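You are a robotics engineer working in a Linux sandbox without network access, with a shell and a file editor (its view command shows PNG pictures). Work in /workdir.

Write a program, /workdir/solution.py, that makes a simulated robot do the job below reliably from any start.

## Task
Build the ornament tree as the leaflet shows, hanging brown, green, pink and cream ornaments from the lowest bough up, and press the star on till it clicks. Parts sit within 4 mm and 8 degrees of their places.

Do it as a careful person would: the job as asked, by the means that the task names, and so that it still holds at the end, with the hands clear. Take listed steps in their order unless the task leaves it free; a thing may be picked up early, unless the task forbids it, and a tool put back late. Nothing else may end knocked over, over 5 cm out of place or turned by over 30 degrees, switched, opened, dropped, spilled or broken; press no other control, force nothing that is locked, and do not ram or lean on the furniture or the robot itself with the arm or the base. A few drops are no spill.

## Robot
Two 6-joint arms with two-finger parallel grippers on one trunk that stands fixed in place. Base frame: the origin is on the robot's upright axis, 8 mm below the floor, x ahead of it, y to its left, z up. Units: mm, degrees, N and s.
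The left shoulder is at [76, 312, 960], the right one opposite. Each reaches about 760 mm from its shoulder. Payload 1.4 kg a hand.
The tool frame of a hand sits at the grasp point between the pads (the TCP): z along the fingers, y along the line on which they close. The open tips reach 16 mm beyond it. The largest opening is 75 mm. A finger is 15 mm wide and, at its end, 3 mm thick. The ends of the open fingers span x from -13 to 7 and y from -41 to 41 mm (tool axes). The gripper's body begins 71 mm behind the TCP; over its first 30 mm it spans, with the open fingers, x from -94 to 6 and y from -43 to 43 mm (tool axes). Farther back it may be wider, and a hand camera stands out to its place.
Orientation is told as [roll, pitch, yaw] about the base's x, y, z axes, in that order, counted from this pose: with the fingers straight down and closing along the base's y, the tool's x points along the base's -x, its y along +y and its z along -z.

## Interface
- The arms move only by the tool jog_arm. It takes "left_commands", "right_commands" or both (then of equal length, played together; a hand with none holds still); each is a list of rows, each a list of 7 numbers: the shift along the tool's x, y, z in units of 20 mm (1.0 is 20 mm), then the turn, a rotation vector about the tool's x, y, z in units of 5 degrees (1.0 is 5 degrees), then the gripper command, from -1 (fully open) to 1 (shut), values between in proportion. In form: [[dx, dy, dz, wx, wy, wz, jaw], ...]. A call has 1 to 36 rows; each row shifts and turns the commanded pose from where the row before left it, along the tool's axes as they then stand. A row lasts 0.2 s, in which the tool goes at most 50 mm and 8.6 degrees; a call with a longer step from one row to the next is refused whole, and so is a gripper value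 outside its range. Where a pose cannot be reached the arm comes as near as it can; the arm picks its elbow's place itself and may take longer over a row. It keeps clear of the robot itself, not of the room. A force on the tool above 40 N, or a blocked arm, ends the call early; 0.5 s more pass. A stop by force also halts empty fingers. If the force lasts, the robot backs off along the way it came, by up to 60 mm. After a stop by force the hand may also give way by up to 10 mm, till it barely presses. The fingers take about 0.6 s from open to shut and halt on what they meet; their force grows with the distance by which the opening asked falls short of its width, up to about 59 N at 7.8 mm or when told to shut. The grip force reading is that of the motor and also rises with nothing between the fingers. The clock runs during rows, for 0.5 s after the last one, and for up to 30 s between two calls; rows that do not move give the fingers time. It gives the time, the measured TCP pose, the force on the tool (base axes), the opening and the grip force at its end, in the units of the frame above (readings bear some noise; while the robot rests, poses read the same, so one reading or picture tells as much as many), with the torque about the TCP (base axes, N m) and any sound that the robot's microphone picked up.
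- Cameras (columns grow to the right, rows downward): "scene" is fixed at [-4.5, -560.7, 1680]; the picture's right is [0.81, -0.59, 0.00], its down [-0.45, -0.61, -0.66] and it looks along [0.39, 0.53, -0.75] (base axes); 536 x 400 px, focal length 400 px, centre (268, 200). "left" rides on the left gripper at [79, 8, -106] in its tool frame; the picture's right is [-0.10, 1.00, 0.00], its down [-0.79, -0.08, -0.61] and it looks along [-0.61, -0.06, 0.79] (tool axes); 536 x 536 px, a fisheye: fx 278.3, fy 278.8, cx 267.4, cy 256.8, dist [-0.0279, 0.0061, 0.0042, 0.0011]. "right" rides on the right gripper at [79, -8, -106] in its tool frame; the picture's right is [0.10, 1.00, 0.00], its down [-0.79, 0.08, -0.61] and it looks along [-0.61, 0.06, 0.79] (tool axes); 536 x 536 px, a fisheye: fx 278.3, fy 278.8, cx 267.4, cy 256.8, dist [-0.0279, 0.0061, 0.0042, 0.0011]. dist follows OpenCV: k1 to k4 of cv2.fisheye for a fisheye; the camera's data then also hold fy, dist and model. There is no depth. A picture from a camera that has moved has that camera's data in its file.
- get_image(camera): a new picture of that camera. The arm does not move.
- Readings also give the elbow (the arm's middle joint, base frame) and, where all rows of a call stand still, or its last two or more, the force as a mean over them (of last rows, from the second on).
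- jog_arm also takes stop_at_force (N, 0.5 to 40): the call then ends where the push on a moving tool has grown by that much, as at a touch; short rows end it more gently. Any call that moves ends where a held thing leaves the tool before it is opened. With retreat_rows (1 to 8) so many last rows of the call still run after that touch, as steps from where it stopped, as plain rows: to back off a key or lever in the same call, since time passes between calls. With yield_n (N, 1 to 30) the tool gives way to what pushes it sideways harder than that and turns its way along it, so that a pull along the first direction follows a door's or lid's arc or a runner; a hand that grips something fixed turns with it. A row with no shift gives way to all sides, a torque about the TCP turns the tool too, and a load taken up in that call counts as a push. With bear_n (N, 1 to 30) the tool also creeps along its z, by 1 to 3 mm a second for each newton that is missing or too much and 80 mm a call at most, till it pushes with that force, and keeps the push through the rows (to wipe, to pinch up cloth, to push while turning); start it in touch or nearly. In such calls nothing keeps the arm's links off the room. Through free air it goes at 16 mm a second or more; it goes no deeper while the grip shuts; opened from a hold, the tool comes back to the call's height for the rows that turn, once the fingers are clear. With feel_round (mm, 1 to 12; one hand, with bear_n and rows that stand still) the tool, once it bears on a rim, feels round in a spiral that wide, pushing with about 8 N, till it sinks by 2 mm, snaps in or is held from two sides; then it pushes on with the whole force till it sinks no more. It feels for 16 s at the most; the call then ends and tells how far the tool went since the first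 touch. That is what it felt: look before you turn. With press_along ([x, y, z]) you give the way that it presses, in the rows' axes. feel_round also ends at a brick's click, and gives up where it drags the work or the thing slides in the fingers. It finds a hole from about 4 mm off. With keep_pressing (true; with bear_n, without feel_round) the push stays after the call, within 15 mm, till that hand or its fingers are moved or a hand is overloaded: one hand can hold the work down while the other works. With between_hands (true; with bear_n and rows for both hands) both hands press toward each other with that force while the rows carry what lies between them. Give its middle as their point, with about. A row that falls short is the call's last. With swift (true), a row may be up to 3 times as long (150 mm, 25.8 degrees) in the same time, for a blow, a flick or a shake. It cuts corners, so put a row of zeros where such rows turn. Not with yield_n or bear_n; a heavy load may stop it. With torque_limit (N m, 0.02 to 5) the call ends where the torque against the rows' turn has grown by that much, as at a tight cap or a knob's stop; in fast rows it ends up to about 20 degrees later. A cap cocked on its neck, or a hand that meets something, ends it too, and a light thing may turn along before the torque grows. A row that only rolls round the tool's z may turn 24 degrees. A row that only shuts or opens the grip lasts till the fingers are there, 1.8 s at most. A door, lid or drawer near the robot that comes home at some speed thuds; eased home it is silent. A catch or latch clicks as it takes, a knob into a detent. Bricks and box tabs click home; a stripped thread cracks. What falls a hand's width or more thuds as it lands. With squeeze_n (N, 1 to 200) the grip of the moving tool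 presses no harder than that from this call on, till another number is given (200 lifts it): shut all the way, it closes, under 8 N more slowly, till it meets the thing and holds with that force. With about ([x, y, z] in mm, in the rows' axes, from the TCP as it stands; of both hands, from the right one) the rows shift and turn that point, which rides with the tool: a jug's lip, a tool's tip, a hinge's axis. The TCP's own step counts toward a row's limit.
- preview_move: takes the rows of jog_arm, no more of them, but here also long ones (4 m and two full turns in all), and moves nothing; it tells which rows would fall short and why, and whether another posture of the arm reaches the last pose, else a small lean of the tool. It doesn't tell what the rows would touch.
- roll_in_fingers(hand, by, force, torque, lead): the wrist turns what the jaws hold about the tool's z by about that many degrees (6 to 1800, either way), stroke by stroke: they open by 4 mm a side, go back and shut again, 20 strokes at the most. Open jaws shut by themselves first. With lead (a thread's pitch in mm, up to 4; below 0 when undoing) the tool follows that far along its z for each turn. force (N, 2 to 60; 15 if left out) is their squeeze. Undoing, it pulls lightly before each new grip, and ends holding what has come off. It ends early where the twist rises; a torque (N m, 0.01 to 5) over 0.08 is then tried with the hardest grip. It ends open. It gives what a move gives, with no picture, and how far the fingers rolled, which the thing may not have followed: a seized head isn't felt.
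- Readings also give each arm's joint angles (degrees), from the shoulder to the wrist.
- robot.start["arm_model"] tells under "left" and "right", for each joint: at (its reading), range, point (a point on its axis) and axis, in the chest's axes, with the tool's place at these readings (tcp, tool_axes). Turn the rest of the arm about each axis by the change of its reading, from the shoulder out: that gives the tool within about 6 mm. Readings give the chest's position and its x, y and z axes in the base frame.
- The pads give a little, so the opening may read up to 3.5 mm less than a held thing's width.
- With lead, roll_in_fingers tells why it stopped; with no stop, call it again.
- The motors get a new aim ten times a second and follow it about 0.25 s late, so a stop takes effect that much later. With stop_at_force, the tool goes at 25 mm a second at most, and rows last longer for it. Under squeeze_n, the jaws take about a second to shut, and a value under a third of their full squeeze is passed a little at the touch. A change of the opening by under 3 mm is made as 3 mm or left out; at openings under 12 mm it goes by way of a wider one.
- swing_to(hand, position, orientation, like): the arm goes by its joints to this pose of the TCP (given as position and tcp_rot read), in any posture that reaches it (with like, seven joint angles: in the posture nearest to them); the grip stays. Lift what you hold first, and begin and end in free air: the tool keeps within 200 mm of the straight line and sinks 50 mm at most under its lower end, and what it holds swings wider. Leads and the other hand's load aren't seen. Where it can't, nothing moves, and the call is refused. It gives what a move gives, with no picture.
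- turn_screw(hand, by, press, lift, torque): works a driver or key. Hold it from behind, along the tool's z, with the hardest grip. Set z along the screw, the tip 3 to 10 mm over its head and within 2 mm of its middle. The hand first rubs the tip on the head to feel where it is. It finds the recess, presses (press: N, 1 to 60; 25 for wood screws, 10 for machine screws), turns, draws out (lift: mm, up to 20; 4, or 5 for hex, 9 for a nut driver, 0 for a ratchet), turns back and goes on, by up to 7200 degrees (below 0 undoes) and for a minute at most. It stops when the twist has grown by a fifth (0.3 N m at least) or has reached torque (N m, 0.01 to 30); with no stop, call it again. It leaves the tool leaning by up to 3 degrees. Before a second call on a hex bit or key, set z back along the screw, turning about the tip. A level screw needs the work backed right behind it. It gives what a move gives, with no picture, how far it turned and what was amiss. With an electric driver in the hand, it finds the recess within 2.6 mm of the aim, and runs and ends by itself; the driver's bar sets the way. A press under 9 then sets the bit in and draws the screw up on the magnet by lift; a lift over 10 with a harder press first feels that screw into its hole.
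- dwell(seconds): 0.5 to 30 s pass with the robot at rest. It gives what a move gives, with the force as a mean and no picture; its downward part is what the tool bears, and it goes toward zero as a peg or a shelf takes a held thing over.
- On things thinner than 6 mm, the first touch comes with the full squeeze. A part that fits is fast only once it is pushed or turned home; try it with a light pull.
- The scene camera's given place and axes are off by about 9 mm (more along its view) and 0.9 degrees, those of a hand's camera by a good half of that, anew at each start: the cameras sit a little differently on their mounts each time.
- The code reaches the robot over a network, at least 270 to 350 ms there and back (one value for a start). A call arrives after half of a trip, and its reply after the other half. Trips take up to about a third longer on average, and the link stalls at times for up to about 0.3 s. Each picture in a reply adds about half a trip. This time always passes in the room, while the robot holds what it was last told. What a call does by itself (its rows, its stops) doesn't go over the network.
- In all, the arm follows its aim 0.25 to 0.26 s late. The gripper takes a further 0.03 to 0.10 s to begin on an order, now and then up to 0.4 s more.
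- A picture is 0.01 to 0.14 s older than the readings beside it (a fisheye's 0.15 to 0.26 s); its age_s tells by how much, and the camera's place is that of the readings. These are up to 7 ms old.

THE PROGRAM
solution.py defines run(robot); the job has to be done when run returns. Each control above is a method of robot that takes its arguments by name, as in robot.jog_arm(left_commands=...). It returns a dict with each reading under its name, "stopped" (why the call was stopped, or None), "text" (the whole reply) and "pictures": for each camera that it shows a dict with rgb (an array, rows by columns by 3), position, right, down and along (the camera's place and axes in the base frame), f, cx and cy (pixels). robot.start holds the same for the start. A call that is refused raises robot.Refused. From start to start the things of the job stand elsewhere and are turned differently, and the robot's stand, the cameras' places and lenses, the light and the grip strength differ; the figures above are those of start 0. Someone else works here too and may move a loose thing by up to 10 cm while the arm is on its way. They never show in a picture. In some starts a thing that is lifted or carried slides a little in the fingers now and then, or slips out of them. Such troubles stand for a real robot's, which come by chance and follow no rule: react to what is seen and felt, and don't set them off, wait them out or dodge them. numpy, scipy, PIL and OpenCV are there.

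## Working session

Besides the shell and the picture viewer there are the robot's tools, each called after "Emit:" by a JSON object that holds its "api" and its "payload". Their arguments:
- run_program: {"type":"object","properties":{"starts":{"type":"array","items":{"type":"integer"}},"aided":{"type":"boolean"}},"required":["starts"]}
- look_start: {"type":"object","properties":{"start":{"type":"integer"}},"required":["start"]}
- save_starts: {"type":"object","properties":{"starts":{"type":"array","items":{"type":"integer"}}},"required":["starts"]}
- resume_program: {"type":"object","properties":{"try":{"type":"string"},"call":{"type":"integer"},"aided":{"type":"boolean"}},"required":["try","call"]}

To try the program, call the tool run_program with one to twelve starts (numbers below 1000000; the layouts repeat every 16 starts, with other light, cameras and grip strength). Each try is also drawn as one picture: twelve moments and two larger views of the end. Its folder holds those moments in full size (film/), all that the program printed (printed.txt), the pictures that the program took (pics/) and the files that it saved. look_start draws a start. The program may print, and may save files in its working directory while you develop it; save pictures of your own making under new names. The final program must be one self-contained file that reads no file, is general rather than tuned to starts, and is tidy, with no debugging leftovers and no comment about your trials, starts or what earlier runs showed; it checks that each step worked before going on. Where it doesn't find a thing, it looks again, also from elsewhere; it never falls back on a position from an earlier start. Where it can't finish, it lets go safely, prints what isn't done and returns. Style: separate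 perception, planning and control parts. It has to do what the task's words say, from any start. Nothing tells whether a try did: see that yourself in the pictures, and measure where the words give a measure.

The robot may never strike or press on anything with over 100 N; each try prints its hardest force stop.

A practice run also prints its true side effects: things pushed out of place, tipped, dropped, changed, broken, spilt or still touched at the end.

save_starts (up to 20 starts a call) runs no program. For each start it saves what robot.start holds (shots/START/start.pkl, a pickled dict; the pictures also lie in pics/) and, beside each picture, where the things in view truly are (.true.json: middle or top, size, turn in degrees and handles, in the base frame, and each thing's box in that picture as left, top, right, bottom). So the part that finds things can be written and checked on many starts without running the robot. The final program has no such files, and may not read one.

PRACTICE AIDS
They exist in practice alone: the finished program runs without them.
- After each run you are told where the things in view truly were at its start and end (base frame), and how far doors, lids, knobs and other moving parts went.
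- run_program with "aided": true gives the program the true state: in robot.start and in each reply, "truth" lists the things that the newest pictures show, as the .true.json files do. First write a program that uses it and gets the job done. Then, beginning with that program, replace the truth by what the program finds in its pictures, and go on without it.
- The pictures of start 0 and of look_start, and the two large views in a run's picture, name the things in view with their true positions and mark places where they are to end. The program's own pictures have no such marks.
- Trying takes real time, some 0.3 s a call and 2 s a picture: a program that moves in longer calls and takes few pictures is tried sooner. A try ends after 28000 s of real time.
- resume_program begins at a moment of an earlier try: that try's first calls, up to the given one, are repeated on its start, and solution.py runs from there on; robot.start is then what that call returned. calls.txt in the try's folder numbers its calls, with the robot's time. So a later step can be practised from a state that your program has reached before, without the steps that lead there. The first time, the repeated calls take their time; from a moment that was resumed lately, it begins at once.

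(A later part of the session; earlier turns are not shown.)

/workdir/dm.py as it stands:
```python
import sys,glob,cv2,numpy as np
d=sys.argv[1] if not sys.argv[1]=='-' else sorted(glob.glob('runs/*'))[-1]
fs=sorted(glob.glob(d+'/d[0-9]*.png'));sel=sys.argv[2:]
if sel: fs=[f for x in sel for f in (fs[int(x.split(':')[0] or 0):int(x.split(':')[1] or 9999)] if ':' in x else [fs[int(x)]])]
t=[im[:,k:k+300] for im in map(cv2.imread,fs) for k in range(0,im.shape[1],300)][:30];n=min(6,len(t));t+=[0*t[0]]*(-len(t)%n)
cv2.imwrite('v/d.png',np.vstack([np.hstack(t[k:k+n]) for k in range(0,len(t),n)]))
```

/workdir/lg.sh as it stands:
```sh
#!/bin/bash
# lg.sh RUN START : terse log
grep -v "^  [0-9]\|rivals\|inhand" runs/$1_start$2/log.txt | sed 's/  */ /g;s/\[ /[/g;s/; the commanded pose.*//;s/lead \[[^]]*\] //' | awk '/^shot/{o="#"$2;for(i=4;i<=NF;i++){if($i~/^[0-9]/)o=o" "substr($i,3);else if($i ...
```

```bash
cd /workdir && cat src/g_world.py src/o_scout.py src/e_kit.py
```

```text
SEEN, CLEAR = 0.42, 0.6
BETWEEN_ARMS = (1.5, 0.3)


@dataclass(eq=False)
class Part:
    kind: Kind
    pose: np.ndarray
    refusals: int = 0

    @property
    def place(self):
        return self.pose[:3, 3]

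    @property
    def blocks(self):
        return [block.carried(self.pose) for block in self.kind.blocks]


def without_holes(shape):
    return Shape(shape.solids, shape.wires)


def fit_load(load, pictures, others=(), unsure=False):
    """Fits a held part, with other guesses, to pictures of which the first is the holding hand's.

    Gives the part's fit, and for each picture the correction that carries fitted poses into its arm's reckoning.
    """
    kind, tool, hand = load.kind, pictures[0].tool, hand_screen(pictures[0])
    turned = kind.family in ("trunk", "bead")

    def best_of(poses):
        rivals = [Guess(kind.shape, tool @ pose, (5, 1, 5, 12, 12, 12), tool[:3, :3]) for pose in poses]
        best = best_fit(rivals, pictures, 8, BETWEEN_ARMS, [hand])
        return best if best.merit > rivals[0].merit + 0.03 else rivals[0]

    held = Guess(kind.shape, tool @ load.pose, (3, 1, 3, 3, 6, 3), tool[:3, :3])
    if unsure:
        held = best_of(load.pose @ kind.lookalikes[:1 if kind.family == "bough" else None])
        if held.merit < CLEAR:
            held = best_of([inverse(tool) @ held.pose, *(turn(EY, [15, -15, 32, -32, 55, -55, 80, -80]) @ load.pose)])
    views = fit([held, *others, hand], pictures, 9 if unsure else 6, BETWEEN_ARMS)
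    if held.support > SEEN:
        pose = inverse(views[0].tool) @ held.pose
        if turned and held.seen.get("hole", 0) < SEEN:
            pose[:3, :3] = axes_along(pose[:3, 2], load.pose[:3, 0])
        load.pose, held.pose = pose, views[0].tool @ pose
    return held, [picture.tool @ inverse(view.tool) for picture, view in zip(pictures, views)]


class World:
    """What is known of the table: furniture, stand, loose parts, and by step the parts built in (stand frame)."""

    def __init__(self, pictures, cloud, stand):
        self.stand, self.height, self.built, self.mirages = stand, stand[2, 3] - POST - DISC, {}, []
        self.table = find_table(pictures, self.height)
        depth, width, top = self.table.half
        room = [box((-900, width + 30, -300), (900, width + 300, 1200)),
                box((depth + 30, -900, -300), (depth + 300, 900, 1200)),
                box((-depth, -width - 600, 0), (depth, -width, top + 30)),
                box((-depth, -width - 600, 0), (depth, -width - 100, top + 160))]
        self.leaflet = find_leaflet(cloud, self.table, self.height)
        self.fixtures = [self.table, self.leaflet, *(block.carried(self.table.pose) for block in room)]
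        self.take_stock(pictures)

    def take_stock(self, pictures):
        """Finds the boards and all loose parts afresh."""
        self.boards, self.loose = find_boards(pictures, self.table, self.height), []
        self.boards += [drum(24, 0, BOARD / 2 + SEAT).carried(self.boards[1].pose @ frame([x, y, 0]))
                        for x, y in itertools.product(SEAT_ROWS, SEAT_COLUMNS)]
        for kind in KIT:
            for merit, part in self.suspects(kind, pictures, self.missing(kind) + 1) if self.missing(kind) else ():
                if merit > SEEN and self.missing(kind) and self.vacant(part.place):
                    self.loose.append(part)

    def missing(self, kind):
        return KIT[kind] - sum(part.kind is kind for part in self.loose + self.tree)

    def vacant(self, place):
        return all(norm(place - part.place) > 24 for part in self.loose + self.tree)

    def floors(self, kind):
        return self.height + np.array([0, BOARD] + [BOARD + RAIL] * (kind.family == "bough"))

    def suspects(self, kind, pictures, count):
        """(merit, part) for what might be parts of a kind that are not known yet, the likeliest first."""
        taken = [replace(block, radius=block.radius + 3) for part in self.loose + self.tree for block in part.blocks]
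        taken += [drum(92 if kind is TRUNK else 14, -POST - DISC, 0).carried(self.stand), replace(self.leaflet, radius=25)]
        found = find_parts(kind, pictures, self.table, self.floors(kind), taken, 6 if kind.family == "bough" else count)
        parts = [(merit, Part(kind, guess.pose)) for merit, guess in found]
        return [(merit, part) for merit, part in parts if merit > (CLEAR if self.disproved(part) > 1 else 0.2)]

    def disproved(self, part):
        """How often a close look has found no such part in this place."""
        return sum(mirage.kind is part.kind and norm(mirage.place - part.place) < 20 for mirage in self.mirages)

    def examine(self, part, pictures):
        """Takes a loose part's pose from close pictures, or forgets it; tells whether it is still there."""
        kind = part.kind
        _, found = settle(kind, pictures, part.place, self.floors(kind))
        starts = [part.pose] + ([found.pose] if found else [])
        best = best_fit([Guess(kind.shape, start @ twin, (5, 5, 4, 8, 8, 15)) for start in starts for twin in kind.lookalikes],
                        pictures, 5)
        if best.merit > SEEN:
            part.pose = upright(best.pose) if abs(best.pose[2, 2]) > 0.995 else best.pose
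        else:
            self.loose.remove(part)
            self.mirages.append(part)
        return best.merit > SEEN

    def square_up(self, pictures):
        """Takes the place and turn of the square post from close pictures; tells whether it is still there."""
        shape = self.tree_guess().shape
        yaws = range(-80, 91, 10) if shape.wires else (0, 22, 45, -22)
        best = best_fit([Guess(shape, self.stand @ turn(EZ, yaw), (8, 8, 4, 0.5, 0.5, 20)) for yaw in yaws], pictures, 10, BETWEEN_ARMS)
        if best.merit > CLEAR:
            self.stand = upright(best.pose)
        return best.merit > CLEAR

    def tree_guess(self, without=None):
        solids, wires = list(STAND.solids), []
        for part in self.built.values():
            if part is not without:
                hangs = part.kind.family == "ornament"
                solids += [Solid("" if hangs else s.material, apply(part.pose, s.corners)) for s in part.kind.shape.solids]
                wires += [apply(part.pose, wire) for wire in part.kind.shape.wires if not hangs]
        return Guess(Shape(solids, wires), self.stand, (4, 4, 3, 0.4, 0.4, 1.5))

    def confirm(self, step, pictures):
        """Counts a step's part as built in if the pictures show it in its place."""
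        kind, place, tree = step.kind, step.way[-1], self.tree_guess()
        fit([tree], pictures, 10)
        yaws = {"bough": (0, 5, -5, 12, -12), "ornament": (0, 25, -25)}.get(kind.family, [0])
        rivals = [Guess(without_holes(kind.shape), tree.pose @ place @ turn(EZ, yaw), (4, 4, 4, 4, 4, 10)) for yaw in yaws]
        guess = best_fit(rivals, pictures, 7, screens=[tree])
        pose = inverse(tree.pose) @ guess.pose
        print('CONFIRM', twist_between(place, pose).round(1))
        if guess.merit > SEEN and norm((pose - place)[:3, 3]) < (12 if kind.family == "ornament" else 4):
            self.stand, self.built[step] = upright(tree.pose), Part(kind, place)
            if kind.family == "bough":
                swivel = bearing(pose[:3, 0]) - bearing(place[:3, 0])
                play = np.clip(wrap(swivel), -PLAY, PLAY)
                self.stand, self.built[step].pose = self.stand @ turn(EZ, swivel - play), place @ turn(EZ, play)
        return step in self.built

    def bed(self, part):
        """What a loose part lies on, reckoned from the part itself."""
        level = part.kind.lowest(part.pose)
        on_rails = part.kind.family == "bough" and level > self.height + BOARD + 3
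        floor = drum(130 if on_rails else 60, -20, 0).carried(frame([*part.place[:2], level - on_rails * (RAIL + 2)]))
        return [floor] + [box((-31, -17, -14), (31, 17, -6)).carried(part.pose)] * bool(on_rails)

    @property
    def tree(self):
        return [Part(part.kind, self.stand @ part.pose) for part in self.built.values()]

    def blocks(self, without=None):
        parts = [block for part in self.loose + self.tree if part is not without for block in part.blocks]
        return ROBOT_BODY + self.fixtures + self.boards + [block.carried(self.stand) for block in STAND_BLOCKS] + parts


# =============================================================================
# The job: looking
# =============================================================================

def telling_points(part):
    """The points of a part that tell most about how it is turned."""
    if part.kind.family == "ornament":
        return apply(part.pose, part.kind.shape.wires[0][:-1:8])
    if part.kind.family == "star":
        return apply(part.pose, np.array([[0, 0, -STAR_TUBE], [0, 0, -30], [15, 0, 0], [-15, 0, 0]]))
    return apply(part.pose, part.kind.shape.holes[int(part.pose[2, 2] < 0)])


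class Scout(Crew):
    """Takes the pictures that keep the knowledge of the table up to date."""

    def overview(self, jitter):
        """Pictures of the whole table, from postures that differ from the usual ones by up to the jitter."""
        pictures = []
        for arm in self.arms:
            self.go(arm, PARKED)
        for arm in self.arms:
            if not arm.load:
                arm.open_to(75)
                postures = SURVEY + self.random.uniform(-jitter, jitter, SURVEY.shape) * [1, 0.3, 0.3, 0.3, 1, 1]
                for joints in postures[arm.space(self.blocks()).clearance(postures) > 0]:
                    self.travel(arm, joints)
                    pictures.append(arm.picture())
                self.travel(arm, PARKED)
        return pictures

    def survey(self, jitter):
        """Calibrates the arms and finds all that is on the table."""
        self.unfold()
        pictures = self.overview(jitter)
        models = {hand: ArmModel(hand) for hand in HANDS}
        calibration = Calibration(pictures, models)
        stand, views = find_stand(pictures)
        calibration.level(np.degrees(np.cross(EZ, stand[:3, 2])), views)
        self.world = World(pictures, calibration.cloud, find_stand(pictures)[0])
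        for arm in self.arms:
            arm.model = models[arm.hand]
        for kind in KIT:
            self.follow_up(kind, pictures)

    def follow_up(self, kind, pictures):
        """Looks closely at whatever might be a missing part of a kind."""
        world = self.world
        for _, part in world.suspects(kind, pictures, 6)[:3] if world.missing(kind) > 0 else ():
            if world.missing(kind) and world.vacant(part.place):
                world.loose.append(part)
                self.examine(part)

    def two_views(self, part, points, slope, distance):
        arm = self.nearest(part.place)
        first = self.look(arm, points, lambda toward: -abs(angle(toward, EZ) - slope) / 15, part, distance)
        seen = first.eye - part.place
        return [first, self.look(arm, points, lambda toward: toward[:, 2] - abs(angle(toward, seen) - 45) / 12, part, distance)]

    def examine(self, part):
        return self.world.examine(part, self.two_views(part, np.vstack([telling_points(part), [part.place] * 2]), 20, 160))

    def find(self, kind):
        """A loose part of a kind, freshly examined; it is looked for anew if it is not where it was."""
        world = self.world
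        for jitter in (0, 4, 12):
            if jitter:
                pictures = self.overview(jitter)
                world.take_stock(pictures)
                self.follow_up(kind, pictures)
            parts = [part for part in world.loose if part.kind is kind]
            if parts:
                part = min(parts, key=lambda part: (part.refusals, norm(part.place - world.stand[:3, 3])))
                if self.examine(part):
                    return part
        raise Setback(f"found no {kind.name}")

    def circle_post(self, distance):
        """Pictures of the post from four directions that differ in how they meet its faces."""
        points, bearings, pictures = apply(self.world.stand, np.array([[0, 0, 0], [0, 0, -50]])), [], []

        def novelty(toward):
            apart = np.min([abs(wrap(bearing(toward) - seen, 90)) for seen in bearings], 0, initial=22)
            return apart / 8 - abs(toward[:, 2] - 0.35)

        for _ in range(4):
            pictures.append(self.look(self.nearest(points[0]), points, novelty, distance=distance))
            bearings.append(bearing(pictures[-1].eye - points[0]))
        return pictures

    def study_post(self):
        """Measures the stand from near by; it is looked for anew if it is not where it was."""
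        world = self.world
        distance = 220 if len(world.built) > 1 else 140
        if not world.square_up(self.circle_post(distance)):
            world.stand = upright(find_stand(self.overview(4), world.tree_guess().shape)[0])
            if not world.square_up(self.circle_post(distance)):
                raise Setback("the post is not to be seen")

    def side_view(self, arm, points=(), keep_off=()):
        """The other hand's picture of a held part, across the holding hand's view and unlike the views of it so far."""
        held = Part(arm.load.kind, arm.tool @ arm.load.pose)
        own, axis = unit(apply(arm.tool, CAMERA) - held.place), held.pose[:3, 2] * np.sign(held.pose[2, 2])
        steep = {"trunk": 0.7, "bead": 0.7, "bough": 0.55}.get(held.kind.family, 0.35)

        def rate(toward):
            repeats = sum(np.exp(-(angle(toward, seen) / 25) ** 2) for seen in self.views)
            return -2 * (toward @ own) ** 2 - 12 * steep * (toward @ axis - steep) ** 2 - 2 * repeats

        picture = self.look(self.other(arm), np.vstack([telling_points(held), *points]), rate, keep_off=keep_off)
        self.views.append(picture.eye - held.place)
        return picture

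    def confirm(self, step):
        """Tells whether a step's part is in its place."""
        world = self.world
        part = Part(step.kind, world.stand @ step.way[-1])
        world.loose.append(part)
        try:
            slope = 40 if step.kind.family == "bough" else 60
            pictures = self.two_views(part, apply(part.pose, spread_out(step.kind.corners, 6)), slope, 190)
        finally:
            world.loose.remove(part)
        return world.confirm(step, pictures)

    def review(self):
        """Looks over the ornaments once more, and takes those that no longer hang off the list of built parts."""
        world, pictures = self.world, self.circle_post(260)
        for step in [step for step in world.built if step.kind.family == "ornament"]:
            del world.built[step]
            if not world.confirm(step, pictures):
                self.confirm(step)


# =============================================================================
# Perception: the kit
# =============================================================================

POST, PIN, DISC, BOARD, RAIL = 225.0, 16.0, 16.0, 18.0, 8.0
RING_HEIGHT, RING_RADIUS = 42.0, 12.0
# A hook's root, dip and tip, from the end of the bough.
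HOOK = np.array([[0, 0, 4.4], [13.4, 0, -1], [27, 0, 7]])
STAR_TUBE = 44.0
# How far a square hole can turn on the post.
PLAY = 3.0
SEAT, SEAT_ROWS, SEAT_COLUMNS = 8.0, (-111, -37, 37, 111), (90, 10)
BOARD_HALF = (141.0, 136.0, BOARD / 2)
LEAFLET = (430.0, 330.0)


def circle(radius, count=24):
    return radius * rotation(np.linspace(0, 360, count + 1)[:, None] * EZ)[:, :, 0]


def lathe(*profile):
    return np.concatenate([circle(1.005 * radius) + height * EZ for radius, height in profile])


def globe(radius, height=0.0):
    return lathe(*((radius * np.cos(a), height + radius * np.sin(a)) for a in np.radians(np.linspace(-89, 89, 9))))


def mirrored(*corners):
    return np.array([np.multiply(c, signs) for c in corners for signs in itertools.product((1.0, -1.0), repeat=3)])


def square_holes(height):
    rims = mirrored((5.2, 5.2, height - 1.2))
    return [rims[::2], rims[1::2]]


def drum(radius, low, high, rounding=0.0):
    return Block(frame([0, 0, (low + high) / 2]), np.subtract([radius, radius, (high - low) / 2], rounding), rounding, True)


def spread_out(points, count):
    chosen, away = [], norm(points)
    for _ in range(count):
        chosen.append(points[away.argmax()])
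        away = np.minimum(away, norm(points - chosen[-1])) if len(chosen) > 1 else norm(points - chosen[0])
    return np.array(chosen)


def leaning(tilts, spins):
    return turn(EY, tilts)[:, None] @ turn(EZ, spins)


@dataclass(eq=False)
class Kind:
    """A kind of part, in a frame that stands upright on the finished tree."""

    name: str
    family: str
    shape: Shape
    blocks: list
    spheres: np.ndarray
    alike: np.ndarray
    rests: np.ndarray
    height: float = 0.0

    @property
    def material(self):
        return self.shape.solids[0].material

    @property
    def lookalikes(self):
        """Turns that leave the outline much the same."""
        if self.family == "bough":
            return turn(EX, [0, 90, 180, 270])
        return turn(EZ, {"ornament": [0, 45, 90, -45], "star": [0]}.get(self.family, [0, 30, -30]))

    @cached_property
    def corners(self):
        return np.concatenate([solid.corners for solid in self.shape.solids] + list(self.shape.wires))

    @cached_property
    def probes(self):
        """Points within the part, by the material that they should show, and points just outside it."""
        random, inside = np.random.default_rng(0), {}
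        points = random.uniform(self.corners.min(0) - 8, self.corners.max(0) + 8, (8000, 3))
        depths = [(points @ solid.planes[:, :3].T + solid.planes[:, 3]).max(1) for solid in self.shape.solids]
        for material in dict.fromkeys(solid.material for solid in self.shape.solids):
            depth = np.min([d for d, solid in zip(depths, self.shape.solids) if solid.material == material], 0)
            inside[material] = spread_out(points[(depth < -1.5) & (depth > -6)], 60 if material == self.material else 10)
        if self.shape.wires:
            inside["wire"] = np.concatenate([along_line(wire, 4)[0] for wire in self.shape.wires])
        return inside, spread_out(points[abs(np.min(depths, 0) - 4) < 1.5], 90)

    def lowest(self, pose):
        return apply(pose, self.corners)[..., 2].min(-1)


def bough(name, length):
    hooks = [(HOOK + length * EX) * [sign, 1, 1] for sign in (1, -1)]
    shape = Shape([Solid("fir", mirrored((16, 12, 5.8), (length, 5.5, 5.8)))], hooks, square_holes(6.3))
    blocks = [Block(frame(), (16 + share * (length - 16), 14 - 6.5 * share, 6)) for share in (0.25, 0.5, 0.75, 1)]
    spheres = [(x, 0, 0, 7) for x in np.linspace(-length - 21, length + 21, int(length / 5) + 5)]
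    return Kind(name, "bough", shape, blocks + [Block(frame(3 * EZ), (length + 28, 1, 5))], np.array(spheres),
                turn(EZ, [0, 180]), leaning((0, 90, 180), [90]), 12.0)


def ornament(name, material, body):
    ring = circle(RING_RADIUS, 32)[:, ::-1] + RING_HEIGHT * EZ
    blocks = [Block(frame(), radius=22), Block(frame(25 * EZ), radius=6),
              drum(13, -1.5, 1.5).carried(frame(RING_HEIGHT * EZ) @ turn(EY, 90))]
    spheres = np.array([(0, 0, 0, 22), (0, 0, 25, 6), *((*point, 2) for point in ring[:-1:4])])
    return Kind(name, "ornament", Shape([Solid(material, body), Solid("wood", globe(6, 25))], [ring]), blocks, spheres,
                turn(EZ, [0, 180]), leaning((0, 35, 70, 101, 124), range(0, 180, 15)))


def star():
    kite = np.array([(x, y, z) for y in (4.9, -4.9) for x, z in ((0, 30), (8.2, 11.3), (-8.2, 11.3), (0, -14))])
    solids = [Solid("gold", apply(turn(EY, 72 * k), kite)) for k in range(5)]
    solids.append(Solid("gold", lathe((4.8, -8), (9.9, -20), (9.9, -STAR_TUBE))))
    points = [turn(EY, 72 * k) @ frame(19 * EZ) for k in range(5)]
    blocks = [drum(10, -STAR_TUBE, -10), Block(frame(), (12, 5, 12)), *(Block(pose, (0, 0, 7), 5) for pose in points)]
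    spheres = [(0, 0, -35, 10.5), (0, 0, -22, 10), (0, 0, 0, 8), *((*apply(pose, 5 * EZ), 6) for pose in points)]
    return Kind("star", "star", Shape(solids, holes=[circle(3.7) - (STAR_TUBE - 1) * EZ]), blocks, np.array(spheres),
                turn(EZ, [0, 180]), leaning((55, 75, 95, 115), (55, 75, 90, 90, 105, 125)))


QUARTERS = turn(EZ, [0, 90, 180, 270])
STAND = Shape([Solid("wood", mirrored((5, 5, POST / 2)) - POST / 2 * EZ), Solid("wood", lathe((3.45, 0), (3.45, PIN))),
               Solid("walnut", lathe((77, -POST), (80, -POST - 3), (80, -POST - 12)))])
STAND_BLOCKS = [drum(7, -POST, PIN), drum(80, -POST - DISC, -POST)]
TRUNK = Kind("trunk", "trunk", Shape([Solid("walnut", lathe((19, -32.5), (13.9, 32.5)))], holes=square_holes(32.5)),
             [drum(19, -32.5, -10), drum(17.3, -10, 10), drum(15.8, 10, 32.5)],
             np.array([(0, 0, -15, 19), (0, 0, 0, 17), (0, 0, 18, 16.0)]), QUARTERS, leaning((0, 94.5, 180), range(0, 90, 10)), 65.0)
BARREL = lathe(*((r, sign * z) for sign in (1, -1) for r, z in ((15.4, 0), (14.9, 6), (13.4, 12), (10.2, 17.6))))
BEAD = Kind("bead", "bead", Shape([Solid("wood", BARREL)], holes=square_holes(17.5)), [drum(15.5, -17.5, 17.5, 6)],
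            np.array([(0, 0, 3, 15.5), (0, 0, -3, 15.5)]), np.concatenate([QUARTERS, QUARTERS @ turn(EX, 180)]),
            leaning((0, 90), range(0, 90, 10)), 35.0)
BOUGHS = [bough("longest bough", 97), bough("long bough", 79), bough("short bough", 59), bough("shortest bough", 41)]
DROP = lathe((1, -22), (14.3, -14), (21.4, -5), (20.8, 3), (12.7, 12), (1, 21))
ORNAMENTS = [ornament("brown ball", "brown", globe(21.7)), ornament("green ball", "green", globe(21.7)),
             ornament("pink drop", "pink", DROP), ornament("cream drop", "cream", DROP)]
STAR = star()
KIT = {STAR: 1, BEAD: 3, **dict.fromkeys(BOUGHS, 1), TRUNK: 1, **dict.fromkeys(ORNAMENTS[::-1], 2)}
```

```bash
cd /workdir && cat src/m_ctl.py src/n_crew.py src/x.py; for s in 6 12 14; do ./lg.sh 014 $s | head -2; done
```

```text
# =============================================================================
# Control
# =============================================================================

def stated_tool(reply, hand):
    axes = Rotation.from_euler("xyz", reply[hand + "_tcp_rot"], degrees=True).as_matrix()
    return frame(reply[hand + "_position"], axes @ np.diag([-1.0, 1, -1]))


class Arm:
    """One arm, commanded in true poses; its load is a part in the tool frame."""

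    def __init__(self, robot, hand):
        self.robot, self.hand = robot, hand
        self.nominal, self.model = ArmModel(hand), ArmModel(hand)
        self.mount = inverse(stated_tool(robot.start, hand)) @ stated_camera(robot.start["pictures"][hand])
        self.jaw, self.load, self.grasp, self.clicked = -1.0, None, None, False
        self.read(robot.start)
        # The pose last commanded, and the twist by which it leads the tool when nothing touches.
        self.aim, self.lead = self.stated, np.zeros(6)

    def read(self, reply):
        self.reply = reply
        self.stated = stated_tool(reply, self.hand)
        self.readings = self.nominal.solve(self.stated)
        if np.isnan(self.readings).any():
            self.readings = np.delete(reply[self.hand + "_joint angles"], 2)
        self.opening = reply[self.hand + "_grip_width"]
        self.force = np.array(reply[self.hand + "_force"])

    @property
    def joints(self):
        return self.model.joints(self.readings)

    @property
    def tool(self):
        return self.model.tool(self.joints)

    @property
    def hold(self):
        """The grasp as it has turned out."""
        return Grasps(inverse(self.load.pose)[None], np.array([self.opening]), np.zeros(1), self.grasp.placing)

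    def space(self, blocks):
        load = carried_spheres(self.load.pose, self.load.kind.spheres) if self.load else np.zeros((0, 4))
        return Space(self.model, blocks, self.opening, load)

    @property
    def obstacles(self):
        return self.space([]).obstacles(self.joints)

    def jog(self, rows, **options):
        """One call; tells whether it ran to its end."""
        try:
            self.read(self.robot.jog_arm(**{self.hand + "_commands": rows}, **options))
        except self.robot.Refused as refusal:
            raise Setback(f"a move of the {self.hand} arm was refused") from refusal
        text = self.reply["text"]
        self.clicked |= bool(re.search("heard:.*(snap|click)", text))
        through = not self.reply["stopped"] and "out of reach" not in text
        for row in np.array(rows):
            self.aim = self.aim @ frame(20 * row[:3], rotation(5 * row[3:6])) if through else self.stated
        if self.load and (self.opening < 0.4 * self.grasp.width[0] or "left the tool" in text):
            kind, self.load = self.load.kind, None
            raise Setback(f"the {kind.name} slipped out of the {self.hand} hand")
        return through

    def still(self, count):
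        return [[0.0] * 6 + [self.jaw]] * count

    def rows(self, poses, push):
        joints = self.model.solve(np.asarray(poses))
        if np.isnan(joints).any():
            raise Setback("a pose is out of reach")
        rows, last = [], self.aim
        readings = self.model.readings(joints) + np.reshape(push, (-1, 1)) * self.model.give(joints)
        for goal in nudged(self.nominal.tool(readings), self.lead):
            for pose in straight(last, goal, 48, 8.4):
                step, last = inverse(last) @ pose, pose
                rows.append(np.r_[step[:3, 3] / 20, rotation_vector(step) / 5, self.jaw].tolist())
        return rows

    def feel(self, poses, push=0.0, rest=0, **options):
        """Runs through poses in touch with something, pressing down by push; tells whether nothing stopped it."""
        rows = self.rows(poses, push) + self.still(rest)
        return all(self.jog(rows[k:k + 36], **options) for k in range(0, len(rows), 36))

    def follow(self, poses, rest=0, touching=False):
        if not touching:
            if norm(twist_between(self.stated, self.aim) / [6, 6, 6, 1.2, 1.2, 1.2]) > 1:
                self.aim = self.stated
            self.lead = twist_between(self.stated, self.aim)
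        if not self.feel(poses, rest=rest):
            raise Setback(f"the {self.hand} arm was held up on its way")

    def move(self, *poses, step=8.0, **options):
        legs = itertools.pairwise([self.tool, *poses])
        self.follow(np.concatenate([straight(start, end, step, step / 2) for start, end in legs]), **options)

    def reach(self, *poses, step=8.0):
        """Moves through free air and makes up for what the soft joints fall short by."""
        self.move(*poses, step=step)
        for _ in range(2):
            short = twist_between(self.tool, poses[-1])
            if 1.4 < norm(short) < 7:
                self.move(nudged(self.tool, 0.7 * short))

    def open_to(self, width):
        self.jaw = max(1 - width / 37.5, -1)
        self.jog(self.still(1))

    def shut(self, force):
        self.jaw = 1.0
        self.jog(self.still(1), squeeze_n=force)

    def picture(self):
        data = self.robot.get_image(camera=self.hand)["pictures"][self.hand]
        return Picture(self.hand, data, self.mount, self.opening, self.model)


class Crew:
    """Both arms, moving and looking clear of each other and of all that is known."""

    def __init__(self, robot):
        self.arms = [Arm(robot, hand) for hand in HANDS]
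        self.random = np.random.default_rng(0)
        self.world, self.views = None, []

    def other(self, arm):
        return self.arms[arm is self.arms[0]]

    @property
    def holder(self):
        return next((arm for arm in self.arms if arm.load), None)

    def nearest(self, place):
        """The free arm that is nearest to a place."""
        return min(self.arms, key=lambda arm: (bool(arm.load), norm(arm.model.base[:3, 3] - place)))

    def blocks(self, without=None):
        return self.world.blocks(without) if self.world else ROBOT_BODY + UNEXPLORED

    def make_room(self, arm, postures):
        """Parks the other arm if it is idle and stands near any of these postures."""
        other = self.other(arm)
        if not other.load and gaps(arm.space([]).spheres(arm.model.links(postures)), other.obstacles).min() < 16:
            self.travel(other, PARKED)

    def travel(self, arm, joints):
        if abs(arm.joints - joints).max() > 0.2:
            path = arm.space(self.blocks() + self.other(arm).obstacles).path(arm.joints, joints)
            arm.follow(arm.model.tool(path), rest=1)

    def go(self, arm, joints):
        self.make_room(arm, np.linspace(arm.joints, joints, 12)[2:])
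        self.travel(arm, joints)

    def unfold(self):
        for arm in self.arms:
            arm.move(frame([*arm.tool[:2, 3], 1065]) @ tool_axes(0, -25), step=16)
        for arm in self.arms:
            self.travel(arm, PARKED)

    def look(self, arm, points, rate, without=None, distance=160.0, keep_off=()):
        """A picture of some points, from a direction that rate likes."""
        other = self.other(arm)
        space = arm.space([*self.blocks(), *keep_off, *(other.obstacles if other.load else [])])
        screens = self.blocks(without) + (Space(other.model, [], other.opening).obstacles(other.joints) if other.load else [])
        joints = viewpoint(space, arm.joints, points, screens, rate, self.random, distance)
        if not other.load and in_sight(points, apply(arm.model.tool(joints), CAMERA)[None], other.obstacles)[0] < 1:
            self.travel(other, PARKED)
        self.go(arm, joints)
        return arm.picture()


import pickle,time,sys
np.set_printoptions(precision=2,suppress=True,linewidth=170)
PICS=[];JOGS=[]
_jog=Arm.jog
def _j(self,rows,**o):
    try: return _jog(self,rows,**o)
    finally:
        r=self.reply;odd=[l for l in r['text'].splitlines() if l.strip() and not l.startswith(('stops so far','left_','right_','chest','time_s','left joints','right joints'))]
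        print(f"{'!!' if odd else '  '}{r['time_s']:.0f} {self.hand[0]} n{len(rows)}",o or '',self.tool[:3,3].round(1),'lead',twist_between(self.stated,self.aim).round(1),'F',self.force.round(),'w',self.opening,' '.join(odd)[:300])
Arm.jog=_j
_pic=Arm.picture
def _p(self):
    p=_pic(self);p.n=len(PICS);p.errors=self.model.errors;p.load=self.load and (self.load.kind.name,self.load.pose);PICS.append(0);pickle.dump([p.__dict__],open(f'p{p.n}.pkl','wb'));return p
Arm.picture=_p
_sv=Scout.survey
def _s(self,j):
    _sv(self,j);W=self.world;print('SURVEY',round(time.process_time()),W.stand[:3,3],{k.name:W.missing(k) for k in KIT if W.missing(k)})
Scout.survey=_s
_cf=World.confirm
def _c(self,step,ps):
    r=_cf(self,step,ps);pickle.dump(dict(stand=self.stand,built=[(p.kind.name,p.pose) for p in self.built.values()],loose=[(p.kind.name,p.pose) for p in self.loose],height=self.height,blocks=[[b.__dict__ for b in x] for x in (self.fixtures,self.boards)]),open(f'w{len(self.built)}.pkl','wb'));return r
World.confirm=_c
NS=[0]
def shot(gs,views,c,half=45,name=''):
    ims=[]
    for p in views:
        u=p.project(c);h=half*278/norm(c-p.eye);s=-150/h;M=np.array([[s,0,150-s*u[0]],[0,s,150-s*u[1]]]);im=cv2.warpAffine(cv2.convertScaleAbs(p.rgb[...,::-1],alpha=1.3),M,(300,300),flags=cv2.INTER_CUBIC)
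        for k,g in enumerate(gs):
            for m in visible_marks(g,gs,p):
                for x in p.project(apply(g.pose,m[1]))*s+M[:,2]: cv2.circle(im,tuple(int(v) for v in np.round(x*4)),3,[(0,0,255),(255,255,0),(255,0,255),(0,255,0)][k%4],-1,cv2.LINE_AA,2)
        cv2.putText(im,f'{NS[0]} {name} {p.hand[0]}{p.n}',(3,14),0,0.45,(255,255,255));ims.append(im)
    cv2.imwrite(f'd{NS[0]:03d}.png',np.hstack(ims));print('shot',NS[0],name,' | '.join(f'{g.support:.2f} '+' '.join(f'{k}{v:.2f}' for k,v in g.seen.items()) for g in gs if g.seen));NS[0]+=1
_fit=fit;LAST={}
def fit(gs,ps,*a,**k):
    v=_fit(gs,ps,*a,**k);f=sys._getframe(1).f_code.co_name
    if f=='fit_load': shot(gs,v,gs[0].pose[:3,3],55,sys._getframe(3).f_code.co_name)
    elif f=='best_fit': LAST[id(gs[0])]=v
    return v
_bf=best_fit
def best_fit(r,ps,*a,**k):
    LAST.clear();p0=r[0].pose;g=_bf(r,ps,*a,**k);f=sys._getframe(1).f_code.co_name
    if f not in('fit_load','best_of','find_stand'): shot([g],LAST[id(g)],g.pose[:3,3],55,f)
    print('   rivals',np.array([x.merit for x in r]),twist_between(p0,g.pose).round(1));return g
_fl=fit_load
def fit_load(load,*a,**k):
    p0=load.pose;r=_fl(load,*a,**k);print('   inhand',twist_between(p0,load.pose).round(1));return r
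SURVEY 59 [331.57 203.31 972.62] {} #0 77; 
===== trunk 134.8 86 07:50:46 #1 65h84; PICK -1 -1.5 0 [3. -1. 6.] [-0.17 -0.99 0. ] [-0.86 0.15 -0.49] #2 51; #3 46; ROUTE right 0.0 #4 70h88 91; HOVER [-1. 0. 3.9 0.1 -0.1 4.5] #5 72h85 92; HOVER [1.6 -2.1 -0.9 0.2 -0.1 -0.4] #6 71h89 92; HOVER [-0.2 -0.1 2.4 0. -0.2 -0.3] #7 69h86 94; ENTRY [-0.2 -0.8 -11.7 -0.3 0.3 -0.4] SEAT [-0.3 2.1 3.4 0.3 0.2 0.3] #8 55; CONFIRM [0.7 -2.2 4.4 -1.3 -0.2 0.4] #9 44; CONFIRM [-0.1 -0.6 4.8 -0.9 -0.2 2.3] 
SURVEY 62 [565.94 128.66 971.47] {} #0 91; 
===== trunk 126.7 88 07:50:44 #1 82; PICK -1 -2.9 0 [-4. 5. 25.] [0.77 0.64 0. ] [0.61 -0.73 -0.31] #2 91; #3 83; ROUTE right 0.0 #4 83 90; HOVER [1. 1. 1. 0.5 -0.3 -1.9] #5 85 90; HOVER [-0.2 -0.2 0.8 -0.1 -0.1 -1.4] #6 81 91; ENTRY [2. -0.4 -4. -0.3 1.6 -0. ] 
SURVEY 59 [369.54 199.22 975.53] {} #0 85; 
===== trunk 129.3 87 07:50:43 #1 77h83; PICK 1 -1.4 0 [0. -2. 18.] [-1. -0.04 0. ] [-0.03 0.84 -0.54] #2 73; #3 73; ROUTE left 0.0 #4 75 92; HOVER [-4.1 4.4 -2.2 0.9 -0.3 -2.3] #5 74 90; HOVER [-0.5 0.5 -1.3 -0.7 0.2 -0.7] #6 74 94; ENTRY [0.7 -0.1 -16.7 -0. 0.8 -1.1] SEAT [0.9 3.3 2.4 1.1 -0.4 0.1] #7 51; CONFIRM [0.7 -1.1 4.3 -1.4 -0.5 0.4] #8 49; CONFIRM [0.5 -0.8 4.6 -0.8 -0.5 0.6] 
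```

```bash
cd /workdir && python3 -c "
import json,glob
for s in (2,6,14):
    f=sorted(glob.glob(f'shots/{s}/**/*scene*.true.json',recursive=True))[0]
    d=json.load(open(f))
    if s==2: print(str(d)[:600])
    for t in (d if isinstance(d,list) else d.get('things',d)):
        print(s,{k:v for k,v in t.items() if k!='box'}) if s==2 else None
"; sed -n 1,80p src/i_grasp.py; python3 dm.py runs/014_start2 4:9
```

```text
{'time_s': 0.0, 'things': [{'name': 'ornament tree stand', 'centre': [466.0, 286.0, 859.0], 'size': [160.0, 160.0, 257.0], 'yaw': 3.0, 'tilt': 0, 'foot_top_z': [731.0, 988.0], 'box': [257, 122, 298, 173]}, {'name': 'turned trunk', 'centre': [317.0, -88.0, 781.0], 'size': [38.0, 38.0, 65.0], 'yaw': -60.0, 'tilt': 0, 'foot_top_z': [749.0, 814.0], 'box': [286, 251, 297, 262]}, {'name': 'longest fir bough', 'centre': [475.0, 590.0, 764.0], 'size': [250.0, 26.0, 14.0], 'yaw': -86.0, 'tilt': 0, 'foot_top_z': [757.0, 771.0], 'box': [228, 67, 260, 112]}, {'name': 'little brown paper ball', 'centre': [
2 {'name': 'ornament tree stand', 'centre': [466.0, 286.0, 859.0], 'size': [160.0, 160.0, 257.0], 'yaw': 3.0, 'tilt': 0, 'foot_top_z': [731.0, 988.0]}
2 {'name': 'turned trunk', 'centre': [317.0, -88.0, 781.0], 'size': [38.0, 38.0, 65.0], 'yaw': -60.0, 'tilt': 0, 'foot_top_z': [749.0, 814.0]}
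2 {'name': 'longest fir bough', 'centre': [475.0, 590.0, 764.0], 'size': [250.0, 26.0, 14.0], 'yaw': -86.0, 'tilt': 0, 'foot_top_z': [757.0, 771.0]}
2 {'name': 'little brown paper ball', 'centre': [321.0, 57.0, 787.0], 'size': [44.0, 44.0, 77.0], 'yaw': -84.0, 'tilt': 0, 'foot_top_z': [749.0, 825.0]}
2 {'name': 'little brown paper ball', 'centre': [329.0, -22.0, 787.0], 'size': [44.0, 44.0, 77.0], 'yaw': -84.0, 'tilt': 0, 'foot_top_z': [749.0, 825.0]}
2 {'name': 'trunk bead', 'centre': [414.0, -109.0, 766.0], 'size': [31.0, 31.0, 35.0], 'yaw': -84.0, 'tilt': 0, 'foot_top_z': [749.0, 784.0]}
2 {'name': 'long fir bough', 'centre': [412.0, 586.0, 764.0], 'size': [214.0, 26.0, 14.0], 'yaw': -86.0, 'tilt': 0, 'foot_top_z': [757.0, 771.0]}
2 {'name': 'little green paper ball', 'centre': [368.0, -231.0, 749.0], 'size': [44.0, 44.0, 77.0], 'yaw': -135.0, 'tilt': 101, 'foot_top_z': [715.0, 783.0]}
2 {'name': 'little green paper ball', 'centre': [399.0, -58.0, 787.0], 'size': [44.0, 44.0, 77.0], 'yaw': -168.0, 'tilt': 0, 'foot_top_z': [749.0, 825.0]}
2 {'name': 'trunk bead', 'centre': [479.0, -103.0, 766.0], 'size': [31.0, 31.0, 35.0], 'yaw': -84.0, 'tilt': 0, 'foot_top_z': [749.0, 784.0]}
2 {'name': 'short fir bough', 'centre': [349.0, 581.0, 764.0], 'size': [174.0, 25.0, 14.0], 'yaw': -86.0, 'tilt': 0, 'foot_top_z': [757.0, 771.0]}
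2 {'name': 'little pink paper drop', 'centre': [468.0, 72.0, 787.0], 'size': [44.0, 44.0, 77.0], 'yaw': -84.0, 'tilt': 0, 'foot_top_z': [749.0, 826.0]}
2 {'name': 'little pink paper drop', 'centre': [476.0, -7.0, 787.0], 'size': [44.0, 44.0, 77.0], 'yaw': -84.0, 'tilt': 0, 'foot_top_z': [749.0, 826.0]}
2 {'name': 'trunk bead', 'centre': [544.0, -96.0, 766.0], 'size': [31.0, 31.0, 35.0], 'yaw': -84.0, 'tilt': 0, 'foot_top_z': [749.0, 784.0]}
2 {'name': 'shortest fir bough', 'centre': [282.0, 632.0, 764.0], 'size': [138.0, 24.0, 14.0], 'yaw': -86.0, 'tilt': 0, 'foot_top_z': [757.0, 771.0]}
2 {'name': 'little cream paper drop', 'centre': [542.0, 80.0, 787.0], 'size': [44.0, 44.0, 77.0], 'yaw': -84.0, 'tilt': 0, 'foot_top_z': [749.0, 826.0]}
# =============================================================================
# Planning: grasps, hand-overs and places
# =============================================================================

SPARE = 11.0
HOVER = 12.0
APPROACH = 45.0
WIGGLE = 4.0
STAR_PUSHES = (3, 6, 9, 13, 17, 21, 25, 29, 33)


@dataclass
class Grasps:
    """Tool poses in a part's frame, the widths that they grip, and how good they are for carrying and for placing."""

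    tool: np.ndarray
    width: np.ndarray
    carrying: np.ndarray
    placing: np.ndarray

    def __getitem__(self, index):
        return Grasps(self.tool[index], self.width[index], self.carrying[index], self.placing[index])


def hand_gaps(side, tools, openings, blocks):
    """The least distance from the blocks of a hand at each of the tool poses."""
    least, steps = np.zeros(len(tools)), np.round(openings / 2) * 2
    for opening in np.unique(steps):
        chosen = np.flatnonzero(steps == opening)
        for batch in np.array_split(chosen, len(chosen) // 2000 + 1):
            least[batch] = gaps(carried_spheres(tools[batch], hand_spheres(side, opening)), blocks).min(-1)
    return least


@cache
def grasps_for(kind):
    """Random grasps of a kind of part, in which the hand touches it only with the pads."""
    random, count = np.random.default_rng(0), {"bough": 40000, "star": 24000}.get(kind.family, 10000)
    spin, depth, style = random.uniform([0, 2, 0], [360, 7, 1], (count, 3)).T
    spot, (slant, carrying, placing) = np.zeros((count, 3)), np.zeros((3, count))
    if kind.family == "bough":
        length, flat, askew = kind.shape.wires[0][0, 0], style < 0.2, style > 0.4
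        spot[:, 0] = random.uniform(8 - length, length - 8, count) * np.where(askew, 1, random.random(count))
        spin = random.choice([0, 180], count)
        slant = askew * random.uniform(-40, 40, count) + flat * random.choice([-90, 90], count)
        across, lean = np.interp(abs(spot[:, 0]), [16, length], [25, 13]), np.radians(abs(slant))
        width = across * np.cos(lean) + 12 * np.sin(lean)
        # A slanted grip holds two opposite edges, of which one lies deeper between the fingers.
        stagger = askew * abs(across * np.sin(lean) - 12 * np.cos(lean))
        depth = depth + 5 * ~flat - stagger / 2 * (lean > 0.2)
        carrying = -abs(spot[:, 0]) / np.where(flat, 80, 20) - askew * (1 + lean * 4)
        # Held by its edges, a bough would pivot in the fingers and jam on the post.
        placing = np.where(flat, -abs(spot[:, 0]) / 20, -np.inf)
    elif kind.family == "trunk":
        spot[:, 2] = random.uniform(-18, 23, count)
        width, carrying = 34 - 0.16 * spot[:, 2], -abs(spot[:, 2]) / 60
    elif kind.family == "bead":
        width = np.full(count, 31.0)
    elif kind.family == "star":
        # By the tube, by the faces, across two neighbouring points, or from a point to the opposite notch.
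        style, point = np.digitize(style, [0.35, 0.5, 0.75]), 72 * random.integers(5, size=count)
        point, outward = point * (style > 1), np.choose(style, [random.uniform(-40, -32, count), random.uniform(0, 8, count), -19, 4])
        spot = outward[:, None] * (rotation(point[:, None] * EY) @ EZ)
        over = random.choice([0, 180], count)
        spin, slant = np.choose(style, [spin, over, 90, 90]), np.choose(style, [0, 0, point + over, point + over + 90])
        width, depth = np.choose(style, [20.0, 10, 35, 50]), depth + np.choose(style, [5, 4, 6, 6])
        carrying, placing = np.choose(style, [0, 0, -2, -3]), np.choose(style, [0, -1, -np.inf, -np.inf])
    else:
        slant, width = random.normal(0, 4 if "drop" in kind.name else 30, count), np.full(count, 44.0)
        carrying = -abs(slant) / 90
    tool = frame(spot) @ turn(EZ, spin) @ turn(EX, slant) @ turn(EY, random.uniform(0, 360, count)) @ frame(-depth[:, None] * EZ)
    return Grasps(tool, width, carrying - (depth / 16) ** 2, placing)[hand_gaps(1, tool, width + 6, kind.blocks) > 0]


def lifted(tool, heights):
    """The tool drawn upward within the plane of its fingers."""
    closing = tool[..., :3, 1]
    return frame(np.asarray(heights, float)[:, None] * unit(EZ - closing * closing[..., 2:])[..., None, :]) @ tool[..., None, :, :]
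```

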